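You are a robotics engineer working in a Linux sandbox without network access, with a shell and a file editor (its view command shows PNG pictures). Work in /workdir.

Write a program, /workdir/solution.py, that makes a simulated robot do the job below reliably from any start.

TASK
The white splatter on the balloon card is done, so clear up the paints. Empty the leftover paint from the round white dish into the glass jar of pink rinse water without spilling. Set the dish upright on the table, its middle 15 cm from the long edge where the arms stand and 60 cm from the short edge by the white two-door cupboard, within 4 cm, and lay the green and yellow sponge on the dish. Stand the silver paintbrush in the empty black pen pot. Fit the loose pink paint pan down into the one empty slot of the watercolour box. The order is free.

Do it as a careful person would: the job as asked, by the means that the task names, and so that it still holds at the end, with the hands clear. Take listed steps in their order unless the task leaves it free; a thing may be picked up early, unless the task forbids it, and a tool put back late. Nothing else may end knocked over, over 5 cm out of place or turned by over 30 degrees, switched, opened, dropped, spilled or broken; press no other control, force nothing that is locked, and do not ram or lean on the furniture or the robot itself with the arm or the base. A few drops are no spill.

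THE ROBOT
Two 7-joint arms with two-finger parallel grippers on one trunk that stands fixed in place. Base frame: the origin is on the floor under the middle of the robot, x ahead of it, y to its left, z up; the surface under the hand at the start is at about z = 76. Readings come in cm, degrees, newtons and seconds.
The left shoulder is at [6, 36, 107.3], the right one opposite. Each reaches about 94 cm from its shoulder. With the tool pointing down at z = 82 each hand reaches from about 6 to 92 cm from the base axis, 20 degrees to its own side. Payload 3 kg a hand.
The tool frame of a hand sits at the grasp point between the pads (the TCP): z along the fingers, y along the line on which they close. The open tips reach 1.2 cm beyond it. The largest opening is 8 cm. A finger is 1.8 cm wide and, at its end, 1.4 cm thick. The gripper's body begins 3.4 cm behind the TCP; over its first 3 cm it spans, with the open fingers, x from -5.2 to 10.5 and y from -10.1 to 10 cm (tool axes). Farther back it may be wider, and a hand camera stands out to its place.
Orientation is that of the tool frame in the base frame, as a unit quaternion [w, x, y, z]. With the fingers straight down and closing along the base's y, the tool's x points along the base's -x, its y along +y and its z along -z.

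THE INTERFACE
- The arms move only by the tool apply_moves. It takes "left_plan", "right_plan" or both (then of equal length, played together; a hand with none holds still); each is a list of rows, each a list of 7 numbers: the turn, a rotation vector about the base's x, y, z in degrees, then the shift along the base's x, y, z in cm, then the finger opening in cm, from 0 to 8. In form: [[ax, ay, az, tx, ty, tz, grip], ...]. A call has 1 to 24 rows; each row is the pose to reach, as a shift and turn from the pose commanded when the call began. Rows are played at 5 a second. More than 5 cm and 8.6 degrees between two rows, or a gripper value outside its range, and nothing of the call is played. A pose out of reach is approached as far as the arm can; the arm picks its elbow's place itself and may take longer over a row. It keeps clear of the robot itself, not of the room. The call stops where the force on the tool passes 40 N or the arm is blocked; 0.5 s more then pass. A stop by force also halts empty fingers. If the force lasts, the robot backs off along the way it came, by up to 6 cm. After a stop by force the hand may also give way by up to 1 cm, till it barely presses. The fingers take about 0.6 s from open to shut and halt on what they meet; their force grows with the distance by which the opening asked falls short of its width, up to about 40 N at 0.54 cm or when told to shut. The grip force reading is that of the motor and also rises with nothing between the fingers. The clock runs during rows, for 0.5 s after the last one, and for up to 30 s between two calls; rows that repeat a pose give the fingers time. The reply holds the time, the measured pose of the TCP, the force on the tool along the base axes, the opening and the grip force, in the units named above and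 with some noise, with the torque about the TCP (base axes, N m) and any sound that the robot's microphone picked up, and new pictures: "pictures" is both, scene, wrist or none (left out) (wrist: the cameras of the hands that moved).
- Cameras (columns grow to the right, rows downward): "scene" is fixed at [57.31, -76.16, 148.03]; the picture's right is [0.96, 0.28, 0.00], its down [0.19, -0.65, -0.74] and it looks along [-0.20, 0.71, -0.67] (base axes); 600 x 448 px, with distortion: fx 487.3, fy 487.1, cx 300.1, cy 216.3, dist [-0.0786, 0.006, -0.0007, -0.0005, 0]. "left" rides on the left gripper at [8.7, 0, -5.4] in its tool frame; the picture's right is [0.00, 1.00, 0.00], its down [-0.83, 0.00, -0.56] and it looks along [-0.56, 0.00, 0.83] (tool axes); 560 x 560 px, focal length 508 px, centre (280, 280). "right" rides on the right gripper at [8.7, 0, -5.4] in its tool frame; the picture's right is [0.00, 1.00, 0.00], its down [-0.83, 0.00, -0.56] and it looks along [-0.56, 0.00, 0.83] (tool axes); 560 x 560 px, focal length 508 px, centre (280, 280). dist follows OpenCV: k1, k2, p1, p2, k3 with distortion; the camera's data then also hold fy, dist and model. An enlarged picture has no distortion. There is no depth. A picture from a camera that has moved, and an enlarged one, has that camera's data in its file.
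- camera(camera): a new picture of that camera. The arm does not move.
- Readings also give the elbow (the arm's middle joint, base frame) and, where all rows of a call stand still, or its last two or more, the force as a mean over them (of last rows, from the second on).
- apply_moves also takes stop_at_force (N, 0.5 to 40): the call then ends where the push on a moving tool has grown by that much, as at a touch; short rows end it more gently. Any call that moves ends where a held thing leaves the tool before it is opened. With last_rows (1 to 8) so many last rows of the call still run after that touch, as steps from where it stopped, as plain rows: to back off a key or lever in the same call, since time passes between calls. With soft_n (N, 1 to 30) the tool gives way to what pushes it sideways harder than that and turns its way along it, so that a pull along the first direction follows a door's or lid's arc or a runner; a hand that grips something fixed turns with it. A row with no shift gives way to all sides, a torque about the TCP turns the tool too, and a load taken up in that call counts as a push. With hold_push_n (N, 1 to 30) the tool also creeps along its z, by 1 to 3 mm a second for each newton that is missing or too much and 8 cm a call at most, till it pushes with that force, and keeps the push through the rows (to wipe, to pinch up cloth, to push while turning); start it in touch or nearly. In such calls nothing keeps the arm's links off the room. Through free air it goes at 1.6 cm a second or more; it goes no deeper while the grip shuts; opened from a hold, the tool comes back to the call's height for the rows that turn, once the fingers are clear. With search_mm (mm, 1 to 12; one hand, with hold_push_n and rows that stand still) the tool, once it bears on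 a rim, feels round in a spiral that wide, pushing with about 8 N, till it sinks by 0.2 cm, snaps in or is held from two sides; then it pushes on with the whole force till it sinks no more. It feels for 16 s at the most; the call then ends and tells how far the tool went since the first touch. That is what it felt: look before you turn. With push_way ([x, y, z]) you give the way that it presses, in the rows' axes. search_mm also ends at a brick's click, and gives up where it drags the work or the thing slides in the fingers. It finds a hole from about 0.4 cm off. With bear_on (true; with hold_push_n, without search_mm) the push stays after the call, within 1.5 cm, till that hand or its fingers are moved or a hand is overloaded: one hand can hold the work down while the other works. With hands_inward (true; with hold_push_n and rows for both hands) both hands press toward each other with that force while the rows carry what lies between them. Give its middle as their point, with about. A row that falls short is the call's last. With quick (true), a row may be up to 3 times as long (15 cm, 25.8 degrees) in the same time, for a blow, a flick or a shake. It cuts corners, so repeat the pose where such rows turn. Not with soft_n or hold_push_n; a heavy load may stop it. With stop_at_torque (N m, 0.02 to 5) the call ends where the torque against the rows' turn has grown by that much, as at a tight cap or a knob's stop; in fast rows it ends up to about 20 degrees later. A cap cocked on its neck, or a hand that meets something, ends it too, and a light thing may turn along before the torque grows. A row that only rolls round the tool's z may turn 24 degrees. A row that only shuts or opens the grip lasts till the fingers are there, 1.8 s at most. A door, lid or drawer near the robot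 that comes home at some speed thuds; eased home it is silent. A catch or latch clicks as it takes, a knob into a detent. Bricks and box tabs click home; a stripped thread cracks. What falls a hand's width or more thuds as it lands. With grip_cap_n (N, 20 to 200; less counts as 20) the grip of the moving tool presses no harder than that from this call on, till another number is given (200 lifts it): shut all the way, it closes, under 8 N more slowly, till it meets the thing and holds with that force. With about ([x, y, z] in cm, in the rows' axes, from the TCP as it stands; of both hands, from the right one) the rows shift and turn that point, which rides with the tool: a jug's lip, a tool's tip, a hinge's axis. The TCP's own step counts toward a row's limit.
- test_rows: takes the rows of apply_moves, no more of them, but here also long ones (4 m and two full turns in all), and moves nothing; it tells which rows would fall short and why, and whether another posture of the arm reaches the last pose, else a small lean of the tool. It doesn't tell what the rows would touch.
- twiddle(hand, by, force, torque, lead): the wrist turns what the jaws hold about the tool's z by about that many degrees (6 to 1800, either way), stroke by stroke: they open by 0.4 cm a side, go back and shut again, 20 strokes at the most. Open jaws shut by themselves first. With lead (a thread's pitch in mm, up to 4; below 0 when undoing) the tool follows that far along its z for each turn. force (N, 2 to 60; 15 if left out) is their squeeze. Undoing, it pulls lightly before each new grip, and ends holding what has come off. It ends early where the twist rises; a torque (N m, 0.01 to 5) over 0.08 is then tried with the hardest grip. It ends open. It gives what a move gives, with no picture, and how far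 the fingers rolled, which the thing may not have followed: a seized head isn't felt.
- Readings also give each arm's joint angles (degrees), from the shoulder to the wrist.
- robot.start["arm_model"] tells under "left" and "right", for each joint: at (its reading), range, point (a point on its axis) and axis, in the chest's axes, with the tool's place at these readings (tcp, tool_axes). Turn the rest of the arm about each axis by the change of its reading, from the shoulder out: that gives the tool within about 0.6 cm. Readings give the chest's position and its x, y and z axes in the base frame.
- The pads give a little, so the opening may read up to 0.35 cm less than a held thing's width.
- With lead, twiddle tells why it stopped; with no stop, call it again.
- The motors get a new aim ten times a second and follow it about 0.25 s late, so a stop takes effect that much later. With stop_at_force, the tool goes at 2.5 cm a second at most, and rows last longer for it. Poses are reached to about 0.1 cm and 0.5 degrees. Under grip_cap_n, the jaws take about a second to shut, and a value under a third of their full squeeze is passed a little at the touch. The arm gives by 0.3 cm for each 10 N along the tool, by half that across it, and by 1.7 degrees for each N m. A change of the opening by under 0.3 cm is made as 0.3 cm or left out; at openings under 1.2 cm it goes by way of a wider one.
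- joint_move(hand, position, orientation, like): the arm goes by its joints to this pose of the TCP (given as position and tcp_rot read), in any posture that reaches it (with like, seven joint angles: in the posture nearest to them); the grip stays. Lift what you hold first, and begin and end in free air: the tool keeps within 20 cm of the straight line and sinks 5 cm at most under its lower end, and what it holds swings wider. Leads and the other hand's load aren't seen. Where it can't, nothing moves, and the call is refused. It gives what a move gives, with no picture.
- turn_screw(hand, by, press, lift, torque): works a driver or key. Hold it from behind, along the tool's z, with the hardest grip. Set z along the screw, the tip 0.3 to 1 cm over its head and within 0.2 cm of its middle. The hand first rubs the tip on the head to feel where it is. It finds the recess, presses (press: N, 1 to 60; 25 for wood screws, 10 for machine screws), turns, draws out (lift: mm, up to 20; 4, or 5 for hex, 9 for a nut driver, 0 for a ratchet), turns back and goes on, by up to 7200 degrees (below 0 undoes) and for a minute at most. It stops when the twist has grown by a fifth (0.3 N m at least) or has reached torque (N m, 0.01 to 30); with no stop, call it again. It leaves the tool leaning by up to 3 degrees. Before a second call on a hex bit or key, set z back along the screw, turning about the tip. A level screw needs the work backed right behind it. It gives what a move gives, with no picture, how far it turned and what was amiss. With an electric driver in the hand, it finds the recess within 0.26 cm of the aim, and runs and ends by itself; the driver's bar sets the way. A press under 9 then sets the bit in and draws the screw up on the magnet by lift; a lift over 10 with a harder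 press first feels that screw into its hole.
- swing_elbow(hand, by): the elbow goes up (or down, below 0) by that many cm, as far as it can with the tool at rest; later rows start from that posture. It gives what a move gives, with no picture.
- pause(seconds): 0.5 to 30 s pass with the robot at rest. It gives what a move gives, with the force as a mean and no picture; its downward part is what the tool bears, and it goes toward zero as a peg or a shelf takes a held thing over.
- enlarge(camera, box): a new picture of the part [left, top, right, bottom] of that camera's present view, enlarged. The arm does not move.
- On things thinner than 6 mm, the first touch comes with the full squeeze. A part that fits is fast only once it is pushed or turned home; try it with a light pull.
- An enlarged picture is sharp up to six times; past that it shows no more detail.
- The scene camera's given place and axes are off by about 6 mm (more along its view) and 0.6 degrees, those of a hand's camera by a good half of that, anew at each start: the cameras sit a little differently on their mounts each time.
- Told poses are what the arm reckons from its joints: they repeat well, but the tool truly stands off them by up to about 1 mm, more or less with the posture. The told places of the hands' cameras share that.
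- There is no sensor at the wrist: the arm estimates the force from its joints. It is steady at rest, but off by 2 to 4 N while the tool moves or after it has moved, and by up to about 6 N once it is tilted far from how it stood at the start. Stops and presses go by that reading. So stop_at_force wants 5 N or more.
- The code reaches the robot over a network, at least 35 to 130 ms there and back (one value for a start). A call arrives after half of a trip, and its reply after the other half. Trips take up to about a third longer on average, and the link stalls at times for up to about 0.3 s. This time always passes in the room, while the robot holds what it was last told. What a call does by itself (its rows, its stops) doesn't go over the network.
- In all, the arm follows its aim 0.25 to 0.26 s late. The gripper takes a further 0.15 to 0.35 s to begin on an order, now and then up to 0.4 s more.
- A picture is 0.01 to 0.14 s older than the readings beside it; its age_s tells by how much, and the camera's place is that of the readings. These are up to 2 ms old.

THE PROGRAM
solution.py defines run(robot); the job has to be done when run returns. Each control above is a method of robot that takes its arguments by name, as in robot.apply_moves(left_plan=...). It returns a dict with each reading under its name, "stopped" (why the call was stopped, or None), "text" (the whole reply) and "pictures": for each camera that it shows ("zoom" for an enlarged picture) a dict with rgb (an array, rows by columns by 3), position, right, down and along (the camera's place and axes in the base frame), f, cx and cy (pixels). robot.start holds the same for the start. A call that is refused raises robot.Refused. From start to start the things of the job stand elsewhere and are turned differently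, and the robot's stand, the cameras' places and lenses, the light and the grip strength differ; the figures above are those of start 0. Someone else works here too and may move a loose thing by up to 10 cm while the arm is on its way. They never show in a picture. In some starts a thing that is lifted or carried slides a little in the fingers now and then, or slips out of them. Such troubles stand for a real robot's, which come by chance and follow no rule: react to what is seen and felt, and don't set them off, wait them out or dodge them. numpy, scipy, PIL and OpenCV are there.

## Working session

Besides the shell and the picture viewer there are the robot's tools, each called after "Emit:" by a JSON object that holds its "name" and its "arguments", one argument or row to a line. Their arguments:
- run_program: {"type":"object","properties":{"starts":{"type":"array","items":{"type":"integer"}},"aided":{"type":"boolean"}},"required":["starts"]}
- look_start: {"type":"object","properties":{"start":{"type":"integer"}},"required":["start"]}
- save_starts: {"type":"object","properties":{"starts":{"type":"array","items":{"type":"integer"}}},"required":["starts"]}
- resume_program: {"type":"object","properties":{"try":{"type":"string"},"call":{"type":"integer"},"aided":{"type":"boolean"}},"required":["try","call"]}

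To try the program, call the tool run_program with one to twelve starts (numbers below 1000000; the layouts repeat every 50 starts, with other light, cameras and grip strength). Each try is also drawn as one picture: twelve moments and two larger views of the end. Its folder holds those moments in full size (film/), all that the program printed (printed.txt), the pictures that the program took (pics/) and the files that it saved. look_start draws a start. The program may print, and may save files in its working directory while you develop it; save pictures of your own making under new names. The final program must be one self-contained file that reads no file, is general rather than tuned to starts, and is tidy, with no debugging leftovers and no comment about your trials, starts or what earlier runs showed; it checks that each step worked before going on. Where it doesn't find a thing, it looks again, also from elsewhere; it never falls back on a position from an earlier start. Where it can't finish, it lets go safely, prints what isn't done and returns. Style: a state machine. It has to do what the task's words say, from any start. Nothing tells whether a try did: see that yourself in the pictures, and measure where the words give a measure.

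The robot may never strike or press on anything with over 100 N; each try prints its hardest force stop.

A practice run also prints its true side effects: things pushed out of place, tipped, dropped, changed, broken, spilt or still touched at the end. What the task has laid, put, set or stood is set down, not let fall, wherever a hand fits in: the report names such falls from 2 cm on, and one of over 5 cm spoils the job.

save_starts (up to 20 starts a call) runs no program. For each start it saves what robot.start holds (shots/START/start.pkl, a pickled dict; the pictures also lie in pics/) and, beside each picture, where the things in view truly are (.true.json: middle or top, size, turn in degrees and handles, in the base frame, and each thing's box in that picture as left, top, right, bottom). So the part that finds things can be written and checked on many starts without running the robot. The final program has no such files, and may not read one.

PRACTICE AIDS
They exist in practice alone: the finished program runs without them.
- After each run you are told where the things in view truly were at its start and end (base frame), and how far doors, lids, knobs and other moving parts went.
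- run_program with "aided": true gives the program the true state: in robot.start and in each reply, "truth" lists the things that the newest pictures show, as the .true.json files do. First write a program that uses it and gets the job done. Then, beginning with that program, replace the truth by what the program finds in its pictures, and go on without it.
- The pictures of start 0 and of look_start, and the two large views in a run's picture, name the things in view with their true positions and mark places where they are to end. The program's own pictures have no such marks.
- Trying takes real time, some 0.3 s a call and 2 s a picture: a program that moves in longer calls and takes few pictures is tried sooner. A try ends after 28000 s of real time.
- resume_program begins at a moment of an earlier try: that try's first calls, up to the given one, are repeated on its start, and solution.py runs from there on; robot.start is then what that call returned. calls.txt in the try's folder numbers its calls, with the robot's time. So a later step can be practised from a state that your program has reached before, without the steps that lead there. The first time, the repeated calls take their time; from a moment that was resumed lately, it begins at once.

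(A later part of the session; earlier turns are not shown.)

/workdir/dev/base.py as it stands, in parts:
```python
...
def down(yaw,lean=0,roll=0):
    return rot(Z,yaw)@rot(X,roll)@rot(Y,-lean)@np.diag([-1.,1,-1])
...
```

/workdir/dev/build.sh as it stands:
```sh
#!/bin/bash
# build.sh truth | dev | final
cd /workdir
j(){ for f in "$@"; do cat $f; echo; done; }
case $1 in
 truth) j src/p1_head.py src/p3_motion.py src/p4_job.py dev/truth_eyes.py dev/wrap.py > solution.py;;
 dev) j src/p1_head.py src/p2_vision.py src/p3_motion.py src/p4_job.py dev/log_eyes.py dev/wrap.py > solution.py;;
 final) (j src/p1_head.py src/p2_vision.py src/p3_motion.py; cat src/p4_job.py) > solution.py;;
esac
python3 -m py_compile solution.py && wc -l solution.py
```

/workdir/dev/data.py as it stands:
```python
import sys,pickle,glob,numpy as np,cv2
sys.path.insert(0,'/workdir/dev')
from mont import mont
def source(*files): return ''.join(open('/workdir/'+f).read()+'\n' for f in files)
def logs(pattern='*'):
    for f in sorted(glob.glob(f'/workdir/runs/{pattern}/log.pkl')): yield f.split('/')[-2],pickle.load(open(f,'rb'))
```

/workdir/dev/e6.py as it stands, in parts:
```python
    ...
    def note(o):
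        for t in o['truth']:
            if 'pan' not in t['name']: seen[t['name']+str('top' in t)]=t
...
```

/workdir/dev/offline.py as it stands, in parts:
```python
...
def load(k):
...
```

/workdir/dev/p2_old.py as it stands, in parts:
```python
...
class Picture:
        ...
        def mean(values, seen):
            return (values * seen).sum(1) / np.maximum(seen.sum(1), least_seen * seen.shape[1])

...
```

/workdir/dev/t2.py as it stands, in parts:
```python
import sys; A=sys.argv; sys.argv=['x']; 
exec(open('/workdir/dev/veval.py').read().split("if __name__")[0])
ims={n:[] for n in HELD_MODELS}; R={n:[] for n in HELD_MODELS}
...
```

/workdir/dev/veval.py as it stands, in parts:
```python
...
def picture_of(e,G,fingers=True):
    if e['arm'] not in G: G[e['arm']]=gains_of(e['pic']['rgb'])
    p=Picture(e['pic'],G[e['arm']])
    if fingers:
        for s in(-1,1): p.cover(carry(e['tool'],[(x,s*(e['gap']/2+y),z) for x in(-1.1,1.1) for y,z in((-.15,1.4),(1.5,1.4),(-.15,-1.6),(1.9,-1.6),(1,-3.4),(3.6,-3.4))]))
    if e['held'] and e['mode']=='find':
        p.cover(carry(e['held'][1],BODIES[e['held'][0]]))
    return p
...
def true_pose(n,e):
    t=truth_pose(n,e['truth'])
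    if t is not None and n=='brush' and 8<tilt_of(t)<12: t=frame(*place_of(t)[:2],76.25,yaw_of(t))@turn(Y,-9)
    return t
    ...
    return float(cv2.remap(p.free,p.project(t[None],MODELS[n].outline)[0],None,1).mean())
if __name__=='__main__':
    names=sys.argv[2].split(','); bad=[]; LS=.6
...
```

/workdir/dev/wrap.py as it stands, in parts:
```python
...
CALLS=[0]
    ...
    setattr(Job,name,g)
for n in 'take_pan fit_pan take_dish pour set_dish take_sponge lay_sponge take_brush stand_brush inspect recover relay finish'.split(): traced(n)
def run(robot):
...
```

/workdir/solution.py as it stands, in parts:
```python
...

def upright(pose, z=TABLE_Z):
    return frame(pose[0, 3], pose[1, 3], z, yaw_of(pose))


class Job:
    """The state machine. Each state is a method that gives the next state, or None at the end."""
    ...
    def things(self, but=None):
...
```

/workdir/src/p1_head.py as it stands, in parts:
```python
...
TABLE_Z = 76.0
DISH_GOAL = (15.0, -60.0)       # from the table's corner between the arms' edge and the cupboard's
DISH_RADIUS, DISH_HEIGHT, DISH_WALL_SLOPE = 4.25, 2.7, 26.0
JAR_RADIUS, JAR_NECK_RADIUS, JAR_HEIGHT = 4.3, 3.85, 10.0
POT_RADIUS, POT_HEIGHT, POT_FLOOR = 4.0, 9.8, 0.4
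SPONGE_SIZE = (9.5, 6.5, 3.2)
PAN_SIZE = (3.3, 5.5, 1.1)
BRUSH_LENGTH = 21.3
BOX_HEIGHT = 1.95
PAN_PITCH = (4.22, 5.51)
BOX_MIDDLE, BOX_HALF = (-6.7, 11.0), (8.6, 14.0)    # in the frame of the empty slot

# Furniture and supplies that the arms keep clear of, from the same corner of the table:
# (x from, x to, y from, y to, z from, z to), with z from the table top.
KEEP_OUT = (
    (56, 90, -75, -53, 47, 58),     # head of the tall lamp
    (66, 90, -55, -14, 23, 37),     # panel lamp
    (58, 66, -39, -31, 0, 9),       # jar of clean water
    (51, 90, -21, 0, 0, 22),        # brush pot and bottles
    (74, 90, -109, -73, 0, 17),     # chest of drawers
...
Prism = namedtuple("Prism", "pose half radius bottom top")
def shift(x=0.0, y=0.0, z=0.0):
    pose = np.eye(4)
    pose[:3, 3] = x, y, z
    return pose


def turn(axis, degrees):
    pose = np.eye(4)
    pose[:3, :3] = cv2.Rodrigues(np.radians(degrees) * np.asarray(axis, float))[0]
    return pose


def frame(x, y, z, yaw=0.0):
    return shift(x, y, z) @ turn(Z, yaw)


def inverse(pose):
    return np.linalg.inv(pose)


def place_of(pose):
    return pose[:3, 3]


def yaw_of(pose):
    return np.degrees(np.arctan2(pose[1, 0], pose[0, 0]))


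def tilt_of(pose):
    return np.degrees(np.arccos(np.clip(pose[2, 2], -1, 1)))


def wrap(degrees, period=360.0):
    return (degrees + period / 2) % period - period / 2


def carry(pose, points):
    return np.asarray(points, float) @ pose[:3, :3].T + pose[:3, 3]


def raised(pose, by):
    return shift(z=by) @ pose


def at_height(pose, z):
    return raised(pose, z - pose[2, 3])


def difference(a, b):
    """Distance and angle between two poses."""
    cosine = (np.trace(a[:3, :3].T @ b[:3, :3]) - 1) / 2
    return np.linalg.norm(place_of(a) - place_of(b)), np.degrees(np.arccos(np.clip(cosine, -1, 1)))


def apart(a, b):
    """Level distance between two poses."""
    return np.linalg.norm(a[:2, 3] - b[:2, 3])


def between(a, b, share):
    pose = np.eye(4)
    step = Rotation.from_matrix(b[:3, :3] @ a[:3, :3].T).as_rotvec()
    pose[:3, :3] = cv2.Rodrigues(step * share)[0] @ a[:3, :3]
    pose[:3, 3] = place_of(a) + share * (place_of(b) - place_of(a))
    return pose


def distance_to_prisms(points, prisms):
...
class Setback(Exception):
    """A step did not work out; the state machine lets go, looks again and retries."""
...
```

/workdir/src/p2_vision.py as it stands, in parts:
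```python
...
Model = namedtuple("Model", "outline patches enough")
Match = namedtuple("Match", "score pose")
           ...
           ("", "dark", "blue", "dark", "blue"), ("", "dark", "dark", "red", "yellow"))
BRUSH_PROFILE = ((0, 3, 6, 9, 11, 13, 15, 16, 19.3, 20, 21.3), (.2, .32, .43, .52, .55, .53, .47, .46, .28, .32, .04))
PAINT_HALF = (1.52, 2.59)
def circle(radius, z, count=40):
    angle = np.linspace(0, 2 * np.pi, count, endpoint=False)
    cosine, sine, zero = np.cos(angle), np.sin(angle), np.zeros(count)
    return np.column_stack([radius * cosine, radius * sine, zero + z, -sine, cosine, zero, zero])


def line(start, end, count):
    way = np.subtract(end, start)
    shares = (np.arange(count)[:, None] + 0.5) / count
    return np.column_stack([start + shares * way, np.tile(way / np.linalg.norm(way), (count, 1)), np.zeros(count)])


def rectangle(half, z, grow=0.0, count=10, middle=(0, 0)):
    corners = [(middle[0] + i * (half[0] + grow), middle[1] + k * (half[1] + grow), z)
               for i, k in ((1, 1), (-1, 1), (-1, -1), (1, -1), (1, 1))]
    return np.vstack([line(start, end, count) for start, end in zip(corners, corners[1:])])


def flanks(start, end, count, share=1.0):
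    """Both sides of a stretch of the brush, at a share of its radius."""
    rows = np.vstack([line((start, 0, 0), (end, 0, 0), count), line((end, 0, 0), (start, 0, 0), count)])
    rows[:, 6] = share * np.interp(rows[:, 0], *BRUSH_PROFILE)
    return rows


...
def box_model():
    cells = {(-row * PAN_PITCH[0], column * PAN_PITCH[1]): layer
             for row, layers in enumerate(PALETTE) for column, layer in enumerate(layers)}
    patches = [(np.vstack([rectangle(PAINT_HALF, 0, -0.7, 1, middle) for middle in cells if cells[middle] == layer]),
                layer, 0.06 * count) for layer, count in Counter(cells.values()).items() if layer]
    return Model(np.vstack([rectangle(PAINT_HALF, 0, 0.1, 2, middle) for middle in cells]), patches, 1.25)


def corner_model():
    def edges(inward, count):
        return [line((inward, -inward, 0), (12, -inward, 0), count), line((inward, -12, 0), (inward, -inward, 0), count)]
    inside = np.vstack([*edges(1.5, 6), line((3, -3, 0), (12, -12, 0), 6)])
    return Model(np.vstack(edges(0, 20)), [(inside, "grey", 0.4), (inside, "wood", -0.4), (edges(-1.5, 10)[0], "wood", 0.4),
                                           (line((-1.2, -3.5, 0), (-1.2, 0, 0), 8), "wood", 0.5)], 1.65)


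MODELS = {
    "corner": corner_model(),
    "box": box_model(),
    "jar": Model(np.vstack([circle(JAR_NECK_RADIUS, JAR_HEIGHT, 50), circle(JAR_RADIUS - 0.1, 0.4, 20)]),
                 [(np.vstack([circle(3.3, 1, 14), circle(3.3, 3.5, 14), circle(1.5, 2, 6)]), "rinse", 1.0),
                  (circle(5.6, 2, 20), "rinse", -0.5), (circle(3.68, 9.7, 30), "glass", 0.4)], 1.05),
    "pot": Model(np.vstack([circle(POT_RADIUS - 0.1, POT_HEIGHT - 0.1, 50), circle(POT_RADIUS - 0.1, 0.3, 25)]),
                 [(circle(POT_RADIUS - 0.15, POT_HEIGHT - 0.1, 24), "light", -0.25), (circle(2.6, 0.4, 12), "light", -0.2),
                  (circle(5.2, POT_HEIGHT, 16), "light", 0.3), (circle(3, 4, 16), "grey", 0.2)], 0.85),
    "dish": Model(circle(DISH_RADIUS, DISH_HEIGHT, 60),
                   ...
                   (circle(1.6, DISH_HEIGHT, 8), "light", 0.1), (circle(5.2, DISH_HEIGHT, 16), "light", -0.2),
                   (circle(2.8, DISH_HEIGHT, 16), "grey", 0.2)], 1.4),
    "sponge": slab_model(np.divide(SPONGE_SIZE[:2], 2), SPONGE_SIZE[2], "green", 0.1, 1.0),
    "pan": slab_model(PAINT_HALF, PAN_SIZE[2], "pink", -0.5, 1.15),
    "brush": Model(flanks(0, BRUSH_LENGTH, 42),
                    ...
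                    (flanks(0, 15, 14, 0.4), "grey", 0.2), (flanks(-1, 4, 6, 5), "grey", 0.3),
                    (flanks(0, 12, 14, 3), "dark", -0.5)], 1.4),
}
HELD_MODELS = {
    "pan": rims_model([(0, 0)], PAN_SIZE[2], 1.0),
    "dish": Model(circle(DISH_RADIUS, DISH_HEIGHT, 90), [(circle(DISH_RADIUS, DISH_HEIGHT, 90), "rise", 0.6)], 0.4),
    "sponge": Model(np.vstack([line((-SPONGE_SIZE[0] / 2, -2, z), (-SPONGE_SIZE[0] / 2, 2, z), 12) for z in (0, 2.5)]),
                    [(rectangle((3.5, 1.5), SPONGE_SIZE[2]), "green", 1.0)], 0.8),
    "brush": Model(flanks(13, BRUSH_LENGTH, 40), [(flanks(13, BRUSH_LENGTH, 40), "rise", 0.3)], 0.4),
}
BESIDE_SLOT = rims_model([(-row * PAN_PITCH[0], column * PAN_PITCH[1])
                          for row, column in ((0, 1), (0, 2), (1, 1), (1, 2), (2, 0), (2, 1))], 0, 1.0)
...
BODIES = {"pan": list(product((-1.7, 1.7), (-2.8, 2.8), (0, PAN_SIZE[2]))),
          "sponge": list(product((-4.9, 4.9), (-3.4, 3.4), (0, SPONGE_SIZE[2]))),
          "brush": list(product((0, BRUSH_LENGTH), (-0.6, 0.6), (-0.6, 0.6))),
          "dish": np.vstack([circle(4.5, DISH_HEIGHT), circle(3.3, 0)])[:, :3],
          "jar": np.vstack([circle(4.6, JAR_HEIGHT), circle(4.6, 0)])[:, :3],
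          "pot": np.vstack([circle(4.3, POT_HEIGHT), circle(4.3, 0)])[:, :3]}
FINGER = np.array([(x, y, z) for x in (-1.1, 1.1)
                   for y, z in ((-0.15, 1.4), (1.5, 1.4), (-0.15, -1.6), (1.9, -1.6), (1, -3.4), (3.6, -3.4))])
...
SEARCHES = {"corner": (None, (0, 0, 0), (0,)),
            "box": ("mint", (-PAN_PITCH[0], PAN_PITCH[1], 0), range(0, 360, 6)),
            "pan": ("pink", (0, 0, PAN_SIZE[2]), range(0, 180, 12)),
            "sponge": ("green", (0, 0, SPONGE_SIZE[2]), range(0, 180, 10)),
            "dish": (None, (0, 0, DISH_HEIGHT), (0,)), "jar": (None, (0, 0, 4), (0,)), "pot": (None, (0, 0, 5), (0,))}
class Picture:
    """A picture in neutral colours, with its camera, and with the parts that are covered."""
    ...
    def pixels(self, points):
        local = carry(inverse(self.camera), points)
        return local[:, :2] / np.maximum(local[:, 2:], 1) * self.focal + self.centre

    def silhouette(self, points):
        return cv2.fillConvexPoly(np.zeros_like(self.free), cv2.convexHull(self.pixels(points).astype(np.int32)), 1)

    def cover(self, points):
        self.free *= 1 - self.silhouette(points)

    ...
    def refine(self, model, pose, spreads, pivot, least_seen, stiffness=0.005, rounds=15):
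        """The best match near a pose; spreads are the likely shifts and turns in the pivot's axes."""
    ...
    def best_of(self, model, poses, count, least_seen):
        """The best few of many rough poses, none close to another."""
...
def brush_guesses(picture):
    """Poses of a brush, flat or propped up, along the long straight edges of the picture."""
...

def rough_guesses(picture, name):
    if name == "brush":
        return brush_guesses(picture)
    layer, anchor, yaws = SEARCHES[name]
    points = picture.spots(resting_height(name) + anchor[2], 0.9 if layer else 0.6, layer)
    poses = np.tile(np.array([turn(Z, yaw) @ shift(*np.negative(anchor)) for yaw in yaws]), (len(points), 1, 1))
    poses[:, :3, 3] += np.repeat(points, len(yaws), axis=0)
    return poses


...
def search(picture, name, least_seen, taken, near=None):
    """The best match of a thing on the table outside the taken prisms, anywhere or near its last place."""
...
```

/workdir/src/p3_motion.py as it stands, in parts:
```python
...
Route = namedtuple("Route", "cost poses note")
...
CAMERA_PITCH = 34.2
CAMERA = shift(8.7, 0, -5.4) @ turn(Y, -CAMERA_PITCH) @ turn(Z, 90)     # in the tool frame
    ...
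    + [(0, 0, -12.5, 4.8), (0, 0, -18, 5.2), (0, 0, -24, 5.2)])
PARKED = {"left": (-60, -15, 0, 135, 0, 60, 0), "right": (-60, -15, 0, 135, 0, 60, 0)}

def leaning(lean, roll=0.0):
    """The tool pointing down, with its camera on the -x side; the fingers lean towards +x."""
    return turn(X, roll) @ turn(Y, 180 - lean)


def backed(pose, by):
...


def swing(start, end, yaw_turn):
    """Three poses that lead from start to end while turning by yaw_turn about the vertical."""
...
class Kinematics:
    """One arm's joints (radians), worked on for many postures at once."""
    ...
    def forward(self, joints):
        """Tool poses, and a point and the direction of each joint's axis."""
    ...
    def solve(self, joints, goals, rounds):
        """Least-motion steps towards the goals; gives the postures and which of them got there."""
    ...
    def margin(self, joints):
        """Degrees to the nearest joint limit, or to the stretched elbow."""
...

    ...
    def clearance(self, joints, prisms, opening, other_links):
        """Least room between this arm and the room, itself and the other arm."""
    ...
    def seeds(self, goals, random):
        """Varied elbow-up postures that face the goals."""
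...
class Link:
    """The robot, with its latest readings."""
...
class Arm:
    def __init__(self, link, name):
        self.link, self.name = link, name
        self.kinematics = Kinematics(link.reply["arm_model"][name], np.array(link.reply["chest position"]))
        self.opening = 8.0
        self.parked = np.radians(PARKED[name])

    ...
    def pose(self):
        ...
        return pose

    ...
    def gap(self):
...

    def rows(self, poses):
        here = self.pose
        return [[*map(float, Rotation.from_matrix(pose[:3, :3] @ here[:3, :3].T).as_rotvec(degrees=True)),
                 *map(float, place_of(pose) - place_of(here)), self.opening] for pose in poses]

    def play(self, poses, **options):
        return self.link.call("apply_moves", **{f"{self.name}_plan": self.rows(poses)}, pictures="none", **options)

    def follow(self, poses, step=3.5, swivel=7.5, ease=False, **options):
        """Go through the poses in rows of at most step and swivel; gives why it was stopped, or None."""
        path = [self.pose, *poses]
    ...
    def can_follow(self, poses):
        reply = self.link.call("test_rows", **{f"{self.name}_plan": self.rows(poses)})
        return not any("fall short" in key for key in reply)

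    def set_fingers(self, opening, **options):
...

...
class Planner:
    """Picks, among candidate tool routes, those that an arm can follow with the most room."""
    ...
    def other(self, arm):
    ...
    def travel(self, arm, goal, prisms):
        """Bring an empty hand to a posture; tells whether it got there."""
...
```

View /workdir/view/a.png

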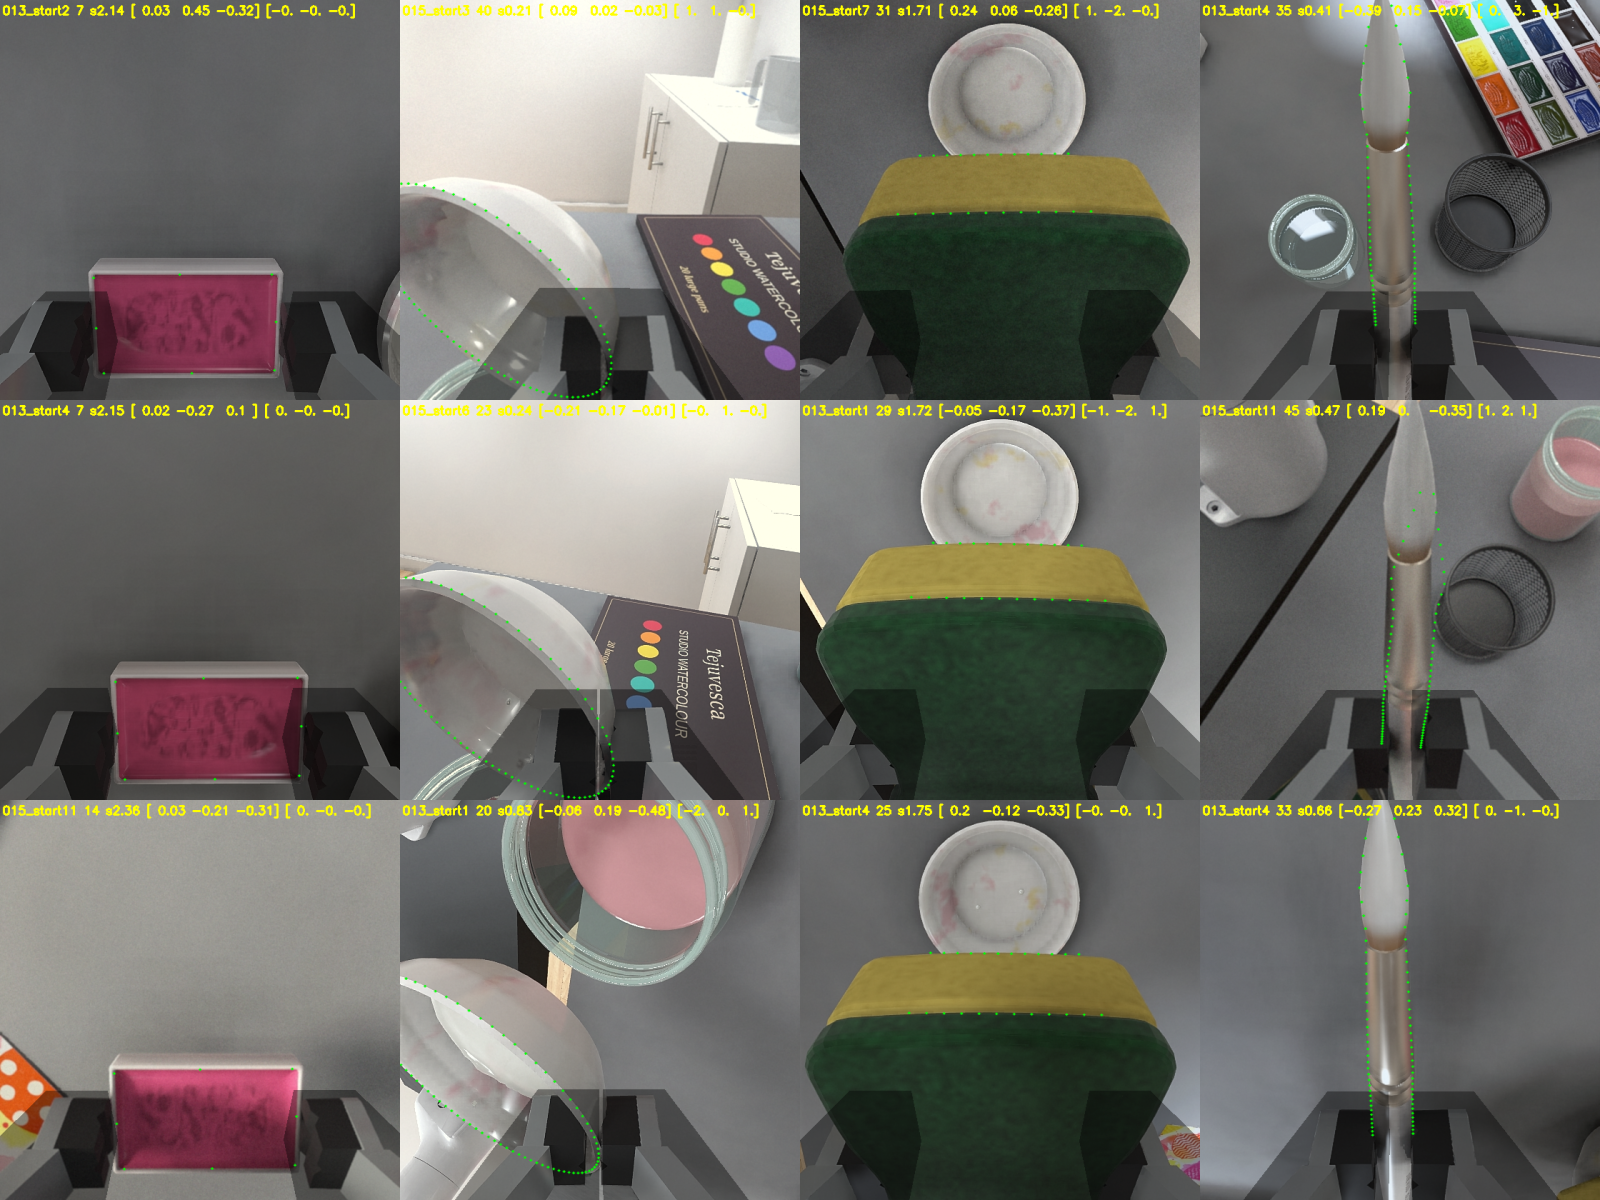

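```bash
cd /workdir; export OMP_NUM_THREADS=1 OPENBLAS_NUM_THREADS=1; cat > dev/t1.py <<'E'
import sys; sys.argv=['x']; 
exec(open('/workdir/dev/veval.py').read().split("if __name__")[0])
rows=[]
S=np.arange(-1,23,.02); T=np.arange(-1,1,.02)
def strip(p,pose):
    ax=carry(pose,np.outer(S,X)); cam=place_of(p.camera); side=np.cross(ax-cam,pose[:3,0]); side/=np.linalg.norm(side,axis=1)[:,None]
    pts=ax[None]+T[:,None,None]*side[None]
    px=p.pixels(pts.reshape(-1,3)).reshape(len(T),len(S),2).astype(np.float32)
    return (cv2.remap(p.rgb,px,None,1).clip(0,1)*255).astype(np.uint8)
for r,L in logs('015_start[5678]'):
    G={}
    for e in L[:5]: picture_of(e,G)
    for e in [e for e in L if e['name']=='brush' and e['mode'] in('find','held')]:
        if e is not None:
            p=picture_of(e,G); t=true_pose('brush',e) if e['mode']=='find' else e['near']
            im=strip(p,t)
            for s in range(0,23):
                k=int((s+1)/.02); cv2.line(im,(k,0),(k,8),(255,255,0),1); cv2.putText(im,str(s),(k+2,18),0,.4,(255,255,0),1)
            rows.append(im)
cv2.imwrite('view/a.png',np.vstack([rows[k] for k in(0,1,3,4,5,7,9,11,13,15)])[...,::-1])
E
python3 dev/t1.py
```

```text
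(no output)
```

View /workdir/view/a.png

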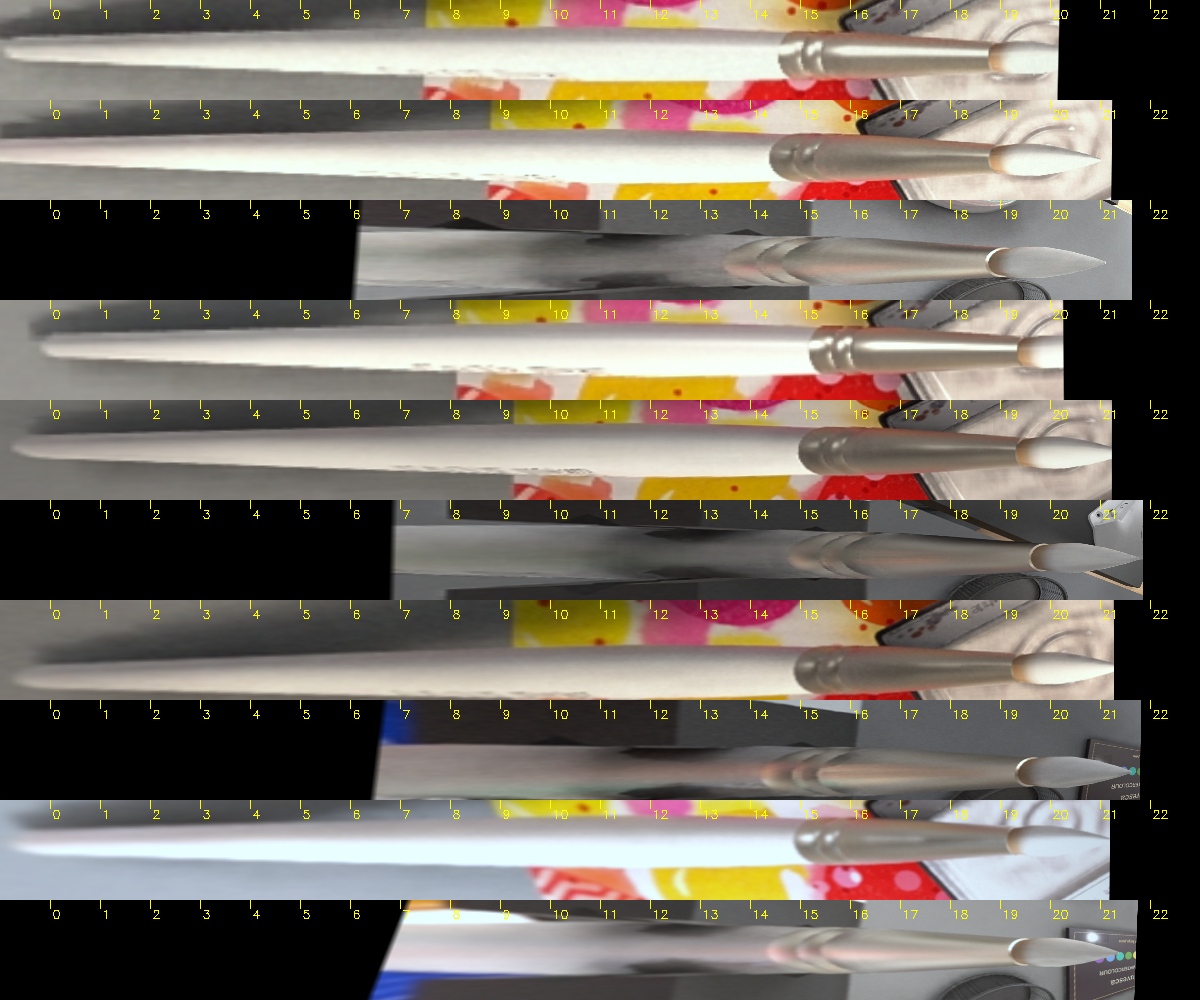

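```bash
cd /workdir; export OMP_NUM_THREADS=1 OPENBLAS_NUM_THREADS=1; cat > dev/t1.py <<'E'
import sys; sys.argv=['x']; 
exec(open('/workdir/dev/veval.py').read().split("if __name__")[0])
S=pickle.load(open('shots/0/start.pkl','rb'))
for side,cam,at in(('left',(10,76,110),(47,22,79)),('right',(14,-72,110),(46,16,80))):
    K=Kinematics(S['arm_model'][side],np.array(S['chest position'])); print(side,'range',np.degrees(K.low).round(),np.degrees(K.high).round())
    old=np.radians(PARKED[side])[None]; print(' old',K.forward(old)[0][0][:3].round(2).tolist(),K.forward(old)[1][0][3])
    al=np.subtract(at,cam)/np.linalg.norm(np.subtract(at,cam)); out=[]
    for roll in range(0,360,15):
        ri=np.cross(al,Z); ri/=np.linalg.norm(ri); C=shift(*cam); C[:3,:3]=np.column_stack([ri,np.cross(al,ri),al]); T=C@turn(Z,roll)@inverse(CAMERA)
        g=np.tile(T,(200,1,1)); rnd=np.random.default_rng(0); j,ok=K.solve(K.seeds(g,rnd),g,40)
        m=K.margin(j); c=K.clearance(j,[],8,[]); sc=np.where(ok,np.minimum(m,25)+np.minimum(c,8)*2-6*np.abs(j-old).max(1),-99); k=sc.argmax()
        if ok[k]: out.append((sc[k],roll,np.degrees(j[k]).round().tolist(),m[k].round(),c[k].round(1),K.forward(j[k:k+1])[1][0][3].round(),place_of(T).round(),T[:3,2].round(2)))
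    for o in sorted(out,key=lambda o:-o[0])[:5]: print('  ',*o[1:])
for r,L in logs('01[35]*'):
    G={}; row=[]
    for e in L[:5]: picture_of(e,G)
    poured=False
    for e in L:
        if e['mode']=='release' and e['name']=='dish' and any(q['name']=='jar' and tilt_of(q['held'][1])>60 and q['clock']<e['clock'] for q in L if q['held']): poured=True
        if e['mode']=='find' and e['name']=='dish':
            p=picture_of(e,G); t=search(p,'dish',.6,[],e['near']).pose
            mask=p.silhouette(carry(t,circle(2.3,.6)[:,:3]))*p.silhouette(carry(t,circle(3.8,2.7)[:,:3]))*p.free>0
            sm=cv2.GaussianBlur(p.rgb,(0,0),2)[mask]; tint=(sm[:,0]-sm[:,1:].min(1))/sm[:,0]
            row.append(('E' if poured else 'F')+'%.3f'%(np.percentile(tint,98)-np.median(tint)))
    print(r,*row)
E
python3 dev/t1.py
```

```text
left range [-164.  -99. -164.    6. -164.  -33. -209.] [164.  99. 164. 174. 164. 179. 119.]
 old [[-0.5, -0.87, -0.0, 28.97], [-0.87, 0.5, 0.0, 75.8], [-0.0, 0.0, -1.0, 107.21]] [  5.89  35.8  139.95]
   15 [-127.0, 33.0, 36.0, 113.0, 27.0, 127.0, 20.0] 37.0 6.1 [ -4.  57. 130.] [ 15.  71. 102.] [ 0.43 -0.89  0.14]
   0 [-100.0, 25.0, 2.0, 117.0, 36.0, 131.0, 22.0] 48.0 5.7 [  3.  57. 132.] [ 14.  70. 102.] [ 0.56 -0.82  0.15]
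   75 [-135.0, 39.0, 64.0, 107.0, 4.0, 125.0, -25.0] 29.0 5.8 [ -5.  57. 130.] [ 18.  72. 105.] [ 0.01 -0.97 -0.22]
   30 [-137.0, 43.0, 53.0, 110.0, 19.0, 125.0, 17.0] 27.0 5.8 [ -8.  58. 127.] [ 16.  71. 103.] [ 0.31 -0.95  0.09]
   60 [-107.0, 27.0, 27.0, 105.0, 15.0, 131.0, -28.0] 48.0 5.3 [  4.  57. 132.] [ 17.  72. 104.] [ 0.09 -0.99 -0.1 ]
right range [-164.  -99. -164.    6. -164.  -33. -209.] [164.  99. 164. 174. 164. 179. 119.]
 old [[-0.5, 0.87, 0.0, 28.97], [0.87, 0.5, 0.0, -75.82], [0.0, 0.0, -1.0, 107.2]] [  5.89 -35.83 139.96]
   345 [-129.0, 36.0, 46.0, 120.0, 23.0, 130.0, 22.0] 35.0 5.6 [ -4. -58. 130.] [ 18. -65. 103.] [0.19 0.95 0.26]
   285 [-132.0, 39.0, 69.0, 114.0, 4.0, 130.0, -28.0] 32.0 5.3 [ -3. -58. 130.] [ 21. -65. 106.] [-0.23  0.97 -0.11]
   0 [-110.0, 26.0, 21.0, 123.0, 29.0, 133.0, 24.0] 46.0 5.3 [  2. -56. 132.] [ 17. -65. 103.] [0.33 0.9  0.28]
   330 [-137.0, 47.0, 61.0, 118.0, 16.0, 129.0, 20.0] 27.0 5.4 [ -8. -59. 126.] [ 19. -65. 104.] [0.06 0.98 0.21]
   300 [-111.0, 27.0, 42.0, 113.0, 11.0, 134.0, -30.0] 45.0 5.0 [  4. -57. 133.] [ 20. -65. 105.] [-0.16  0.99  0.02]
013_start0 F0.004 F0.006 F0.003 F0.175
013_start1 F0.028 F0.003 F0.015 F0.008 F0.074 F0.163
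013_start2 F0.007 F0.009 F0.061 F0.162
013_start4 F0.007 F0.005 F0.141 F0.157Traceback (most recent call last):
  File "/workdir/dev/t1.py", line 19, in <module>
    if e['mode']=='release' and e['name']=='dish' and any(q['name']=='jar' and tilt_of(q['held'][1])>60 and q['clock']<e['clock'] for q in L if q['held']): poured=True
                                                      ~~~^^^^^^^^^^^^^^^^^^^^^^^^^^^^^^^^^^^^^^^^^^^^^^^^^^^^^^^^^^^^^^^^^^^^^^^^^^^^^^^^^^^^^^^^^^^^^^^^^
  File "/workdir/dev/t1.py", line 19, in <genexpr>
    if e['mode']=='release' and e['name']=='dish' and any(q['name']=='jar' and tilt_of(q['held'][1])>60 and q['clock']<e['clock'] for q in L if q['held']): poured=True
                                                                                                            ^^^^^^^^^^^^^^^^^^^^^
TypeError: '<' not supported between instances of 'NoneType' and 'NoneType'
```

```bash
cd /workdir; export OMP_NUM_THREADS=1 OPENBLAS_NUM_THREADS=1; cat > dev/t1.py <<'E'
import sys; sys.argv=['x']; 
exec(open('/workdir/dev/veval.py').read().split("if __name__")[0])
ims=[]
for r,L in logs('01[35]*'):
    G={}; row=[]
    for e in L[:5]: picture_of(e,G)
    poured=False
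    for e in L:
        if e['mode']=='held' and e['name']=='dish' and tilt_of(e['near'])>60: poured=True; continue
        if e['mode'] in('find','held') and e['name']=='dish':
            p=picture_of(e,G); t=search(p,'dish',.6,[],e['near']).pose if e['mode']=='find' else p.refine(HELD_MODELS['dish'],e['near'],(.35,.3,.35,2,4,2),e['tool'],.3).pose
            mask=p.silhouette(carry(t,circle(2.3,.7)[:,:3]))*p.silhouette(carry(t,circle(3.8,2.7)[:,:3]))*p.free>0
            sm=cv2.GaussianBlur(p.rgb,(0,0),2)[mask]; tint=(sm[:,0]-sm[:,1:].min(1))/sm[:,0]
            row.append(('E' if poured else 'F')+e['mode'][0]+'%.0f'%(1000*(np.percentile(tint,98)-np.median(tint))))
    print(r,*row)
E
python3 dev/t1.py
```

```text
013_start0 Ff4 Ff6 Fh3 Fh2 Fh42 Fh25 Ff3 Ff174
013_start1 Ff28 Ff3 Fh8 Ff14 Ff8 Fh12 Fh10 Fh27 Fh33 Ff74 Ff163
013_start2 Ff7 Ff9 Fh20 Fh8 Fh46 Fh39 Ff56 Ff162
013_start4 Ff7 Ff5 Fh11 Fh11 Fh71 Fh77 Ff140 Ff157
015_start10 Ff8 Ff7 Fh5 Fh4 Eh22 Ef82 Ef144
015_start11 Ff9 Ff7 Fh8 Fh5 Eh55 Ef137 Ef162
015_start3 Ff4 Ff6 Fh11 Fh2 Eh12 Ef8 Ef153
015_start5 Ff4 Ff4 Fh6 Fh7 Eh31 Ef147 Ef138
015_start6 Ff94 Ff20 Fh4 Fh5 Eh48 Ef89 Ef161
015_start7 Ff10 Ff10 Fh11 Fh13 Eh22 Ef17 Ef152
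015_start8 Ff12 Ff11 Fh12 Fh12 Eh57 Ef58 Ef151
015_start9 Ff5 Ff6 Fh8 Ff37 Ff7 Fh9 Ff50 Ff7 Fh9 Ff5 Ff7 Fh10 Ff4 Ff4 Fh6 Fh5 Eh50 Ef2 Ef144
```

```bash
cd /workdir; python3 - <<'E'
p='/workdir/src/p2_vision.py'; s=open(p).read()
s=s.replace('BRUSH_PROFILE = ((0, 3, 6, 9, 11, 13, 15, 16, 19.3, 20, 21.3), (.2, .32, .43, .52, .55, .53, .47, .46, .28, .32, .04))',
'''# The brush's radius along its length, from the end of the handle.
BRUSH_PROFILE = ((0, 3.4, 6.4, 9.4, 12, 15.4, 16.4, 19.6, 20.3, 21.7), (.17, .3, .42, .5, .53, .47, .44, .27, .31, .04))''')
s=s.replace('for layer, count in Counter(cells.values()).items() if layer]\n    return Model(np.vstack([rectangle(PAINT_HALF, 0, 0.1, 2, middle) for middle in cells]), patches, 1.25)',
 'for layer, count in Counter(cells.values()).items() if layer]\n    return Model(np.vstack([rectangle(PAINT_HALF, 0, 0.1, 2, middle) for middle in cells]), patches, 1.1)')
s=s.replace('"wood", 0.5)], 1.65)','"wood", 0.5)], 1.52)').replace('"glass", 0.4)], 1.05)','"glass", 0.4)], 0.98)').replace('"grey", 0.2)], 0.85)','"grey", 0.2)], 0.78)').replace('"grey", 0.2)], 1.4)','"grey", 0.2)], 1.35)')
s=s.replace('"green", 0.1, 1.0)','"green", 0.1, 0.92)').replace('"pink", -0.5, 1.15)','"pink", -0.5, 1.08)').replace('"dark", -0.5)], 1.4)','"dark", -0.5)], 1.45)')
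s=s.replace('''(-SPONGE_SIZE[0] / 2, -2, z), (-SPONGE_SIZE[0] / 2, 2, z), 12) for z in (0, 2.5)]),
                    [(rectangle((3.5, 1.5), SPONGE_SIZE[2]), "green", 1.0)], 0.8),''','''(-4.55, -2, z), (-4.55, 2, z), 12) for z in (-0.25, 2.25)]),
                    [(rectangle((3.5, 1.5), SPONGE_SIZE[2]), "green", 1.0)], 1.0),''')
s=s.replace('''"rise", 0.3)], 0.4),
}''','''"rise", 0.3)], 0.5),
}
STANDING_BRUSH = Model(flanks(0, 19, 40), [(flanks(0, 15, 30), "rise", 0.6)], 0.8)''')
a=s.index('def rough_guesses')
s=s[:a]+'''def rough_guesses(picture, name, box):
    """Poses to begin a search from. The pan may lie on the box, and the sponge on the dish."""
    if name == "brush":
        poses = brush_guesses(picture)
        return poses[~over_box(poses @ shift(5.0), box)]
    layer, anchor, yaws = SEARCHES[name]
    turned = np.array([turn(Z, yaw) @ shift(*np.negative(anchor)) for yaw in yaws])
    stacks = []
    for level in {"box": (BOX_HEIGHT,), "pan": (0, BOX_HEIGHT), "sponge": (0, DISH_HEIGHT)}.get(name, (0,)):
        points = picture.spots(TABLE_Z + level + anchor[2], 0.9 if layer else 0.6, layer)
        poses = np.tile(turned, (len(points), 1, 1))
        poses[:, :3, 3] += np.repeat(points, len(yaws), axis=0)
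        stacks.append(poses[over_box(poses, box) == (level > 0)] if name == "pan" else poses)
    return np.concatenate(stacks)


def over_box(poses, box):
    outline = [] if box is None else [Prism(box @ shift(*BOX_MIDDLE), BOX_HALF, 0.5, -np.inf, np.inf)]
    return distance_to_prisms(poses[:, :3, 3], outline) <= 0


def search(picture, name, least_seen, box, near=None):
    """The best match of a thing that lies on the table, anywhere or near its last place."""
    model, guesses = MODELS[name], rough_guesses(picture, name, box)
    if near is not None:
        guesses = guesses[np.linalg.norm(guesses[:, :2, 3] - near[:2, 3], axis=1) < 12]
    guesses = picture.best_of(model, guesses, 6 if name == "brush" else 4, least_seen)
    turning = {"corner": 1.5, "box": 2.5, "pan": 5, "sponge": 5, "brush": 1.5}.get(name, 0)
    spreads = (0.6, 0.35, 0, 0, 1.5, turning) if name == "brush" else (0.45, 0.45, 0.2, 0, 0, turning)
    matches = [Match(0.0, None)]
    for guess in guesses + [near] * (near is not None):
        score, pose = picture.refine(model, guess, spreads, upright(guess, guess[2, 3]), least_seen)
        matches.append(Match(score, at_height(pose, guess[2, 3])))
    return max(matches, key=lambda match: match.score)


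class Eyes:
    """Finds and checks things with the hands' cameras, and keeps their places up to date."""

    def __init__(self, link, places):
        self.link, self.places, self.gains = link, places, {}

    def picture(self, arm):
        shot = self.link.call("camera", camera=arm.name)["pictures"][arm.name]
        if arm.name not in self.gains:
            colours = shot["rgb"][::4, ::4].reshape(-1, 3) + 1.0
            greys = colours[(colours.min(1) > 0.72 * colours.max(1)) & (np.abs(colours.mean(1) - 140) < 95)]
            self.gains[arm.name] = 1 / np.median(greys / greys.mean(1, keepdims=True), axis=0)
        picture = Picture(shot, self.gains[arm.name])
        for side in (-1, 1):
            picture.cover(carry(arm.pose, (FINGER + (0, arm.gap / 2, 0)) * (1, side, 1)))
        return picture

    def scan(self, pictures, name):
        """Look for a thing anywhere in these pictures; with no place to go by, the match has to be clearer."""
        for score, pose in sorted((search(picture, name, 0.9, self.places.get("box")) for picture in pictures),
                                  key=lambda match: match.score):
            if score > 1.12 * MODELS[name].enough:
                self.places[name] = pose

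    def find(self, picture, name):
        """Look for a thing round its last place; tells whether it is there."""
        before = self.places[name]
        score, pose = search(picture, name, 0.6, self.places.get("box"), before)
        if score < MODELS[name].enough:
            return False
        turned = yaw_of(pose) - yaw_of(before)
        self.places[name] = pose @ turn(Z, wrap(turned, SYMMETRY.get(name, 360)) - turned)
        return True

    def find_held(self, arm, name, expected):
        """The pose of the thing in the fingers, or None if it cannot be made out."""
        model = HELD_MODELS[name]
        stiffness = 0.02 if name == "brush" else 0.005
        score, pose = self.picture(arm).refine(model, expected, (0.35, 0.3, 0.35, 2, 4, 2), arm.pose, 0.3, stiffness)
        return pose if score > model.enough else None

    def pan_and_slot(self, arm, pan, turning):
        """The held pan and the slot from one picture, so that the camera's errors cancel; or None."""
        picture, slot = self.picture(arm), self.places["box"]
        pan = picture.refine(HELD_MODELS["pan"], pan, (0.2, 0.15, 0.2, 0.7, 2.5, 0.7), arm.pose, 0.5)
        picture.cover(carry(pan.pose, BODIES["pan"]))
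        slot = picture.refine(BESIDE_SLOT, slot, (0.25, 0.25, 0.25, 0, 0, turning), slot, 0.04)
        return (pan.pose, slot.pose) if min(pan.score, slot.score) > BESIDE_SLOT.enough else None

    def pan_is_seated(self, picture):
        """Whether pink paint lies in the slot, in line and level with the pans beside it."""
        if not self.find(picture, "box"):
            return False
        slot = picture.refine(BESIDE_SLOT, self.places["box"], (0.2, 0.2, 0.3, 0, 0, 0.7), self.places["box"], 0.3).pose
        seat = raised(slot, -PAN_SIZE[2])
        score, pan = picture.refine(MODELS["pan"], seat, (0.2, 0.2, 0.4, 3, 3, 2), slot, 0.6)
        return score > MODELS["pan"].enough and difference(pan, seat)[0] < 0.02 * difference(picture.camera, seat)[0]

    def dish_is_empty(self, picture):
        """Seen from above, a pool of paint is of one colour, but the bare floor of the dish is stained."""
        floor = picture.silhouette(carry(self.places["dish"], circle(2.3, 0.7)[:, :3])) > 0
        colours = cv2.GaussianBlur(picture.rgb, (0, 0), 1.5)[floor]
        warmth = 1 - colours[:, 1:].min(1) / np.maximum(colours[:, 0], 0.01)
        return np.percentile(warmth, 98) - np.median(warmth) > 0.06

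    def sponge_is_laid(self, picture):
        """Whether the sponge lies level at the height of the dish's rim, over the dish."""
        if not self.find(picture, "sponge"):
            return False
        sponge = self.places["sponge"]
        return sponge[2, 3] > TABLE_Z + DISH_HEIGHT / 2 and apart(sponge, self.places["dish"]) < 2.5

    def brush_is_stood(self, picture):
        """Whether the brush leans from the floor of the pot against its rim."""
        poses = np.array([upright(self.places["pot"]) @ frame(0, 0, POT_FLOOR + 0.2, yaw) @ shift(-back, side)
                          @ turn(Y, np.degrees(np.arctan2(back + 3.2, POT_HEIGHT - POT_FLOOR)) - 90)
                          for yaw in range(0, 360, 4) for back in (1, 2.2, 3.4) for side in (-1, -0.5, 0, 0.5, 1)])
        return any(picture.refine(STANDING_BRUSH, pose, (0.4, 0.4, 0, 2, 2, 0), upright(pose), 0.6).score
                   > STANDING_BRUSH.enough for pose in picture.best_of(STANDING_BRUSH, poses, 4, 0.6))

    def has_stayed(self, name, before, now):
        """Whether a fair share of a thing's edges is in the same place in two pictures from one spot."""
        body = before.silhouette(carry(self.places[name], BODIES[name])) * before.free > 0
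        edges, later = before.layer("edges", 1)[body], now.layer("edges", 1)[body]
        return (edges * later).sum() >= 0.4 * (edges * edges).sum()
'''
open(p,'w').write(s)

p='/workdir/src/p1_head.py'; s=open(p).read()
s=s.replace('BRUSH_LENGTH = 21.3','BRUSH_LENGTH = 21.7')
s=s.replace('''in the frame of the empty slot
''','''in the frame of the empty slot
SYMMETRY = {"pan": 180.0, "sponge": 180.0, "dish": 1e-6, "jar": 1e-6, "pot": 1e-6}    # periods of the yaw
''')
s=s.replace('''def difference(a, b):''','''def upright(pose, z=TABLE_Z):
    return frame(pose[0, 3], pose[1, 3], z, yaw_of(pose))


def difference(a, b):''')
open(p,'w').write(s)

p='/workdir/src/p3_motion.py'; s=open(p).read()
s=s.replace('''PARKED = {"left": (-60, -15, 0, 135, 0, 60, 0), "right": (-60, -15, 0, 135, 0, 60, 0)}''','''# Joint angles of an idle arm: out to its side, with the hand's camera looking back over the table.
PARKED = {"left": (-100, 25, 2, 117, 36, 131, 22), "right": (-110, 26, 21, 123, 29, 133, 24)}''')
a=s.index('    def rows(self'); b=s.index('    def play(')
s=s[:a]+'''    def rows(self, poses):
        here, rows, twist = self.pose, [], np.zeros(3)
        for pose in poses:
            short = Rotation.from_matrix(pose[:3, :3] @ here[:3, :3].T).as_rotvec(degrees=True)
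            long_way = short * (1 - 360 / max(np.linalg.norm(short), 1e-6))
            twist = short if np.linalg.norm(short - twist) <= np.linalg.norm(long_way - twist) else long_way
            rows.append([*twist.tolist(), *(place_of(pose) - place_of(here)).tolist(), self.opening])
        return rows

'''+s[b:]
s=s.replace('''        reply = self.link.call("test_rows", **{f"{self.name}_plan": self.rows(poses)})
''','''        path = [between(a, b, share) for a, b in zip([self.pose, *poses], poses) for share in (0.5, 1)]
        reply = self.link.call("test_rows", **{f"{self.name}_plan": self.rows(path)})
''')
open(p,'w').write(s)
E
cp src/p4_job.py dev/p4_old.py; cat > src/p4_job.py <<'E'
# ======================================================================== the job

# How a thing is handled: the finger openings before and in the grip, the finger gaps that mean it
# is held, and where the hand's camera can see past it.
Handling = namedtuple("Handling", "opening squeeze gaps window")
HANDLING = {
    "pan": Handling(8.0, 0.0, (3.0, 5.8), (0.0, -0.1)),
    "dish": Handling(2.6, 0.0, (0.12, 0.9), (0.0, -0.27)),
    "sponge": Handling(8.0, 5.0, (4.5, 6.3), (0.0, -0.25)),
    "brush": Handling(3.0, 0.0, (0.4, 1.5), (0.27, 0.0)),
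}
# A way to handle a thing: its pose at the start, the tool's pose on it, and its pose on the target.
Move = namedtuple("Move", "start grip end")

HOVER, CLOSE_UP = 14.0, 4.0
CARRY_Z = TABLE_Z + 14.0
# Points of the table to look down on, as (arm, x, y).
SURVEY = [("left", 36, 50), ("left", 36, 14), ("left", 64, 24), ("right", 36, -24), ("right", 66, -14)]
SEARCH = [(None, x, y) for x in (30, 48, 66) for y in (60, 36, 12, -12, -36)]
BRUSH_GRIP, BRUSH_LEAN, BRUSH_FOOT = 13.4, 26.0, 2.2
POUR_TILTS = (0, 14, 30, 48, 65, 82, 100)
ATTEMPTS = 5
CHORES = {"pan": "fit the pink pan into its slot",
          "pour": "empty the dish into the jar",
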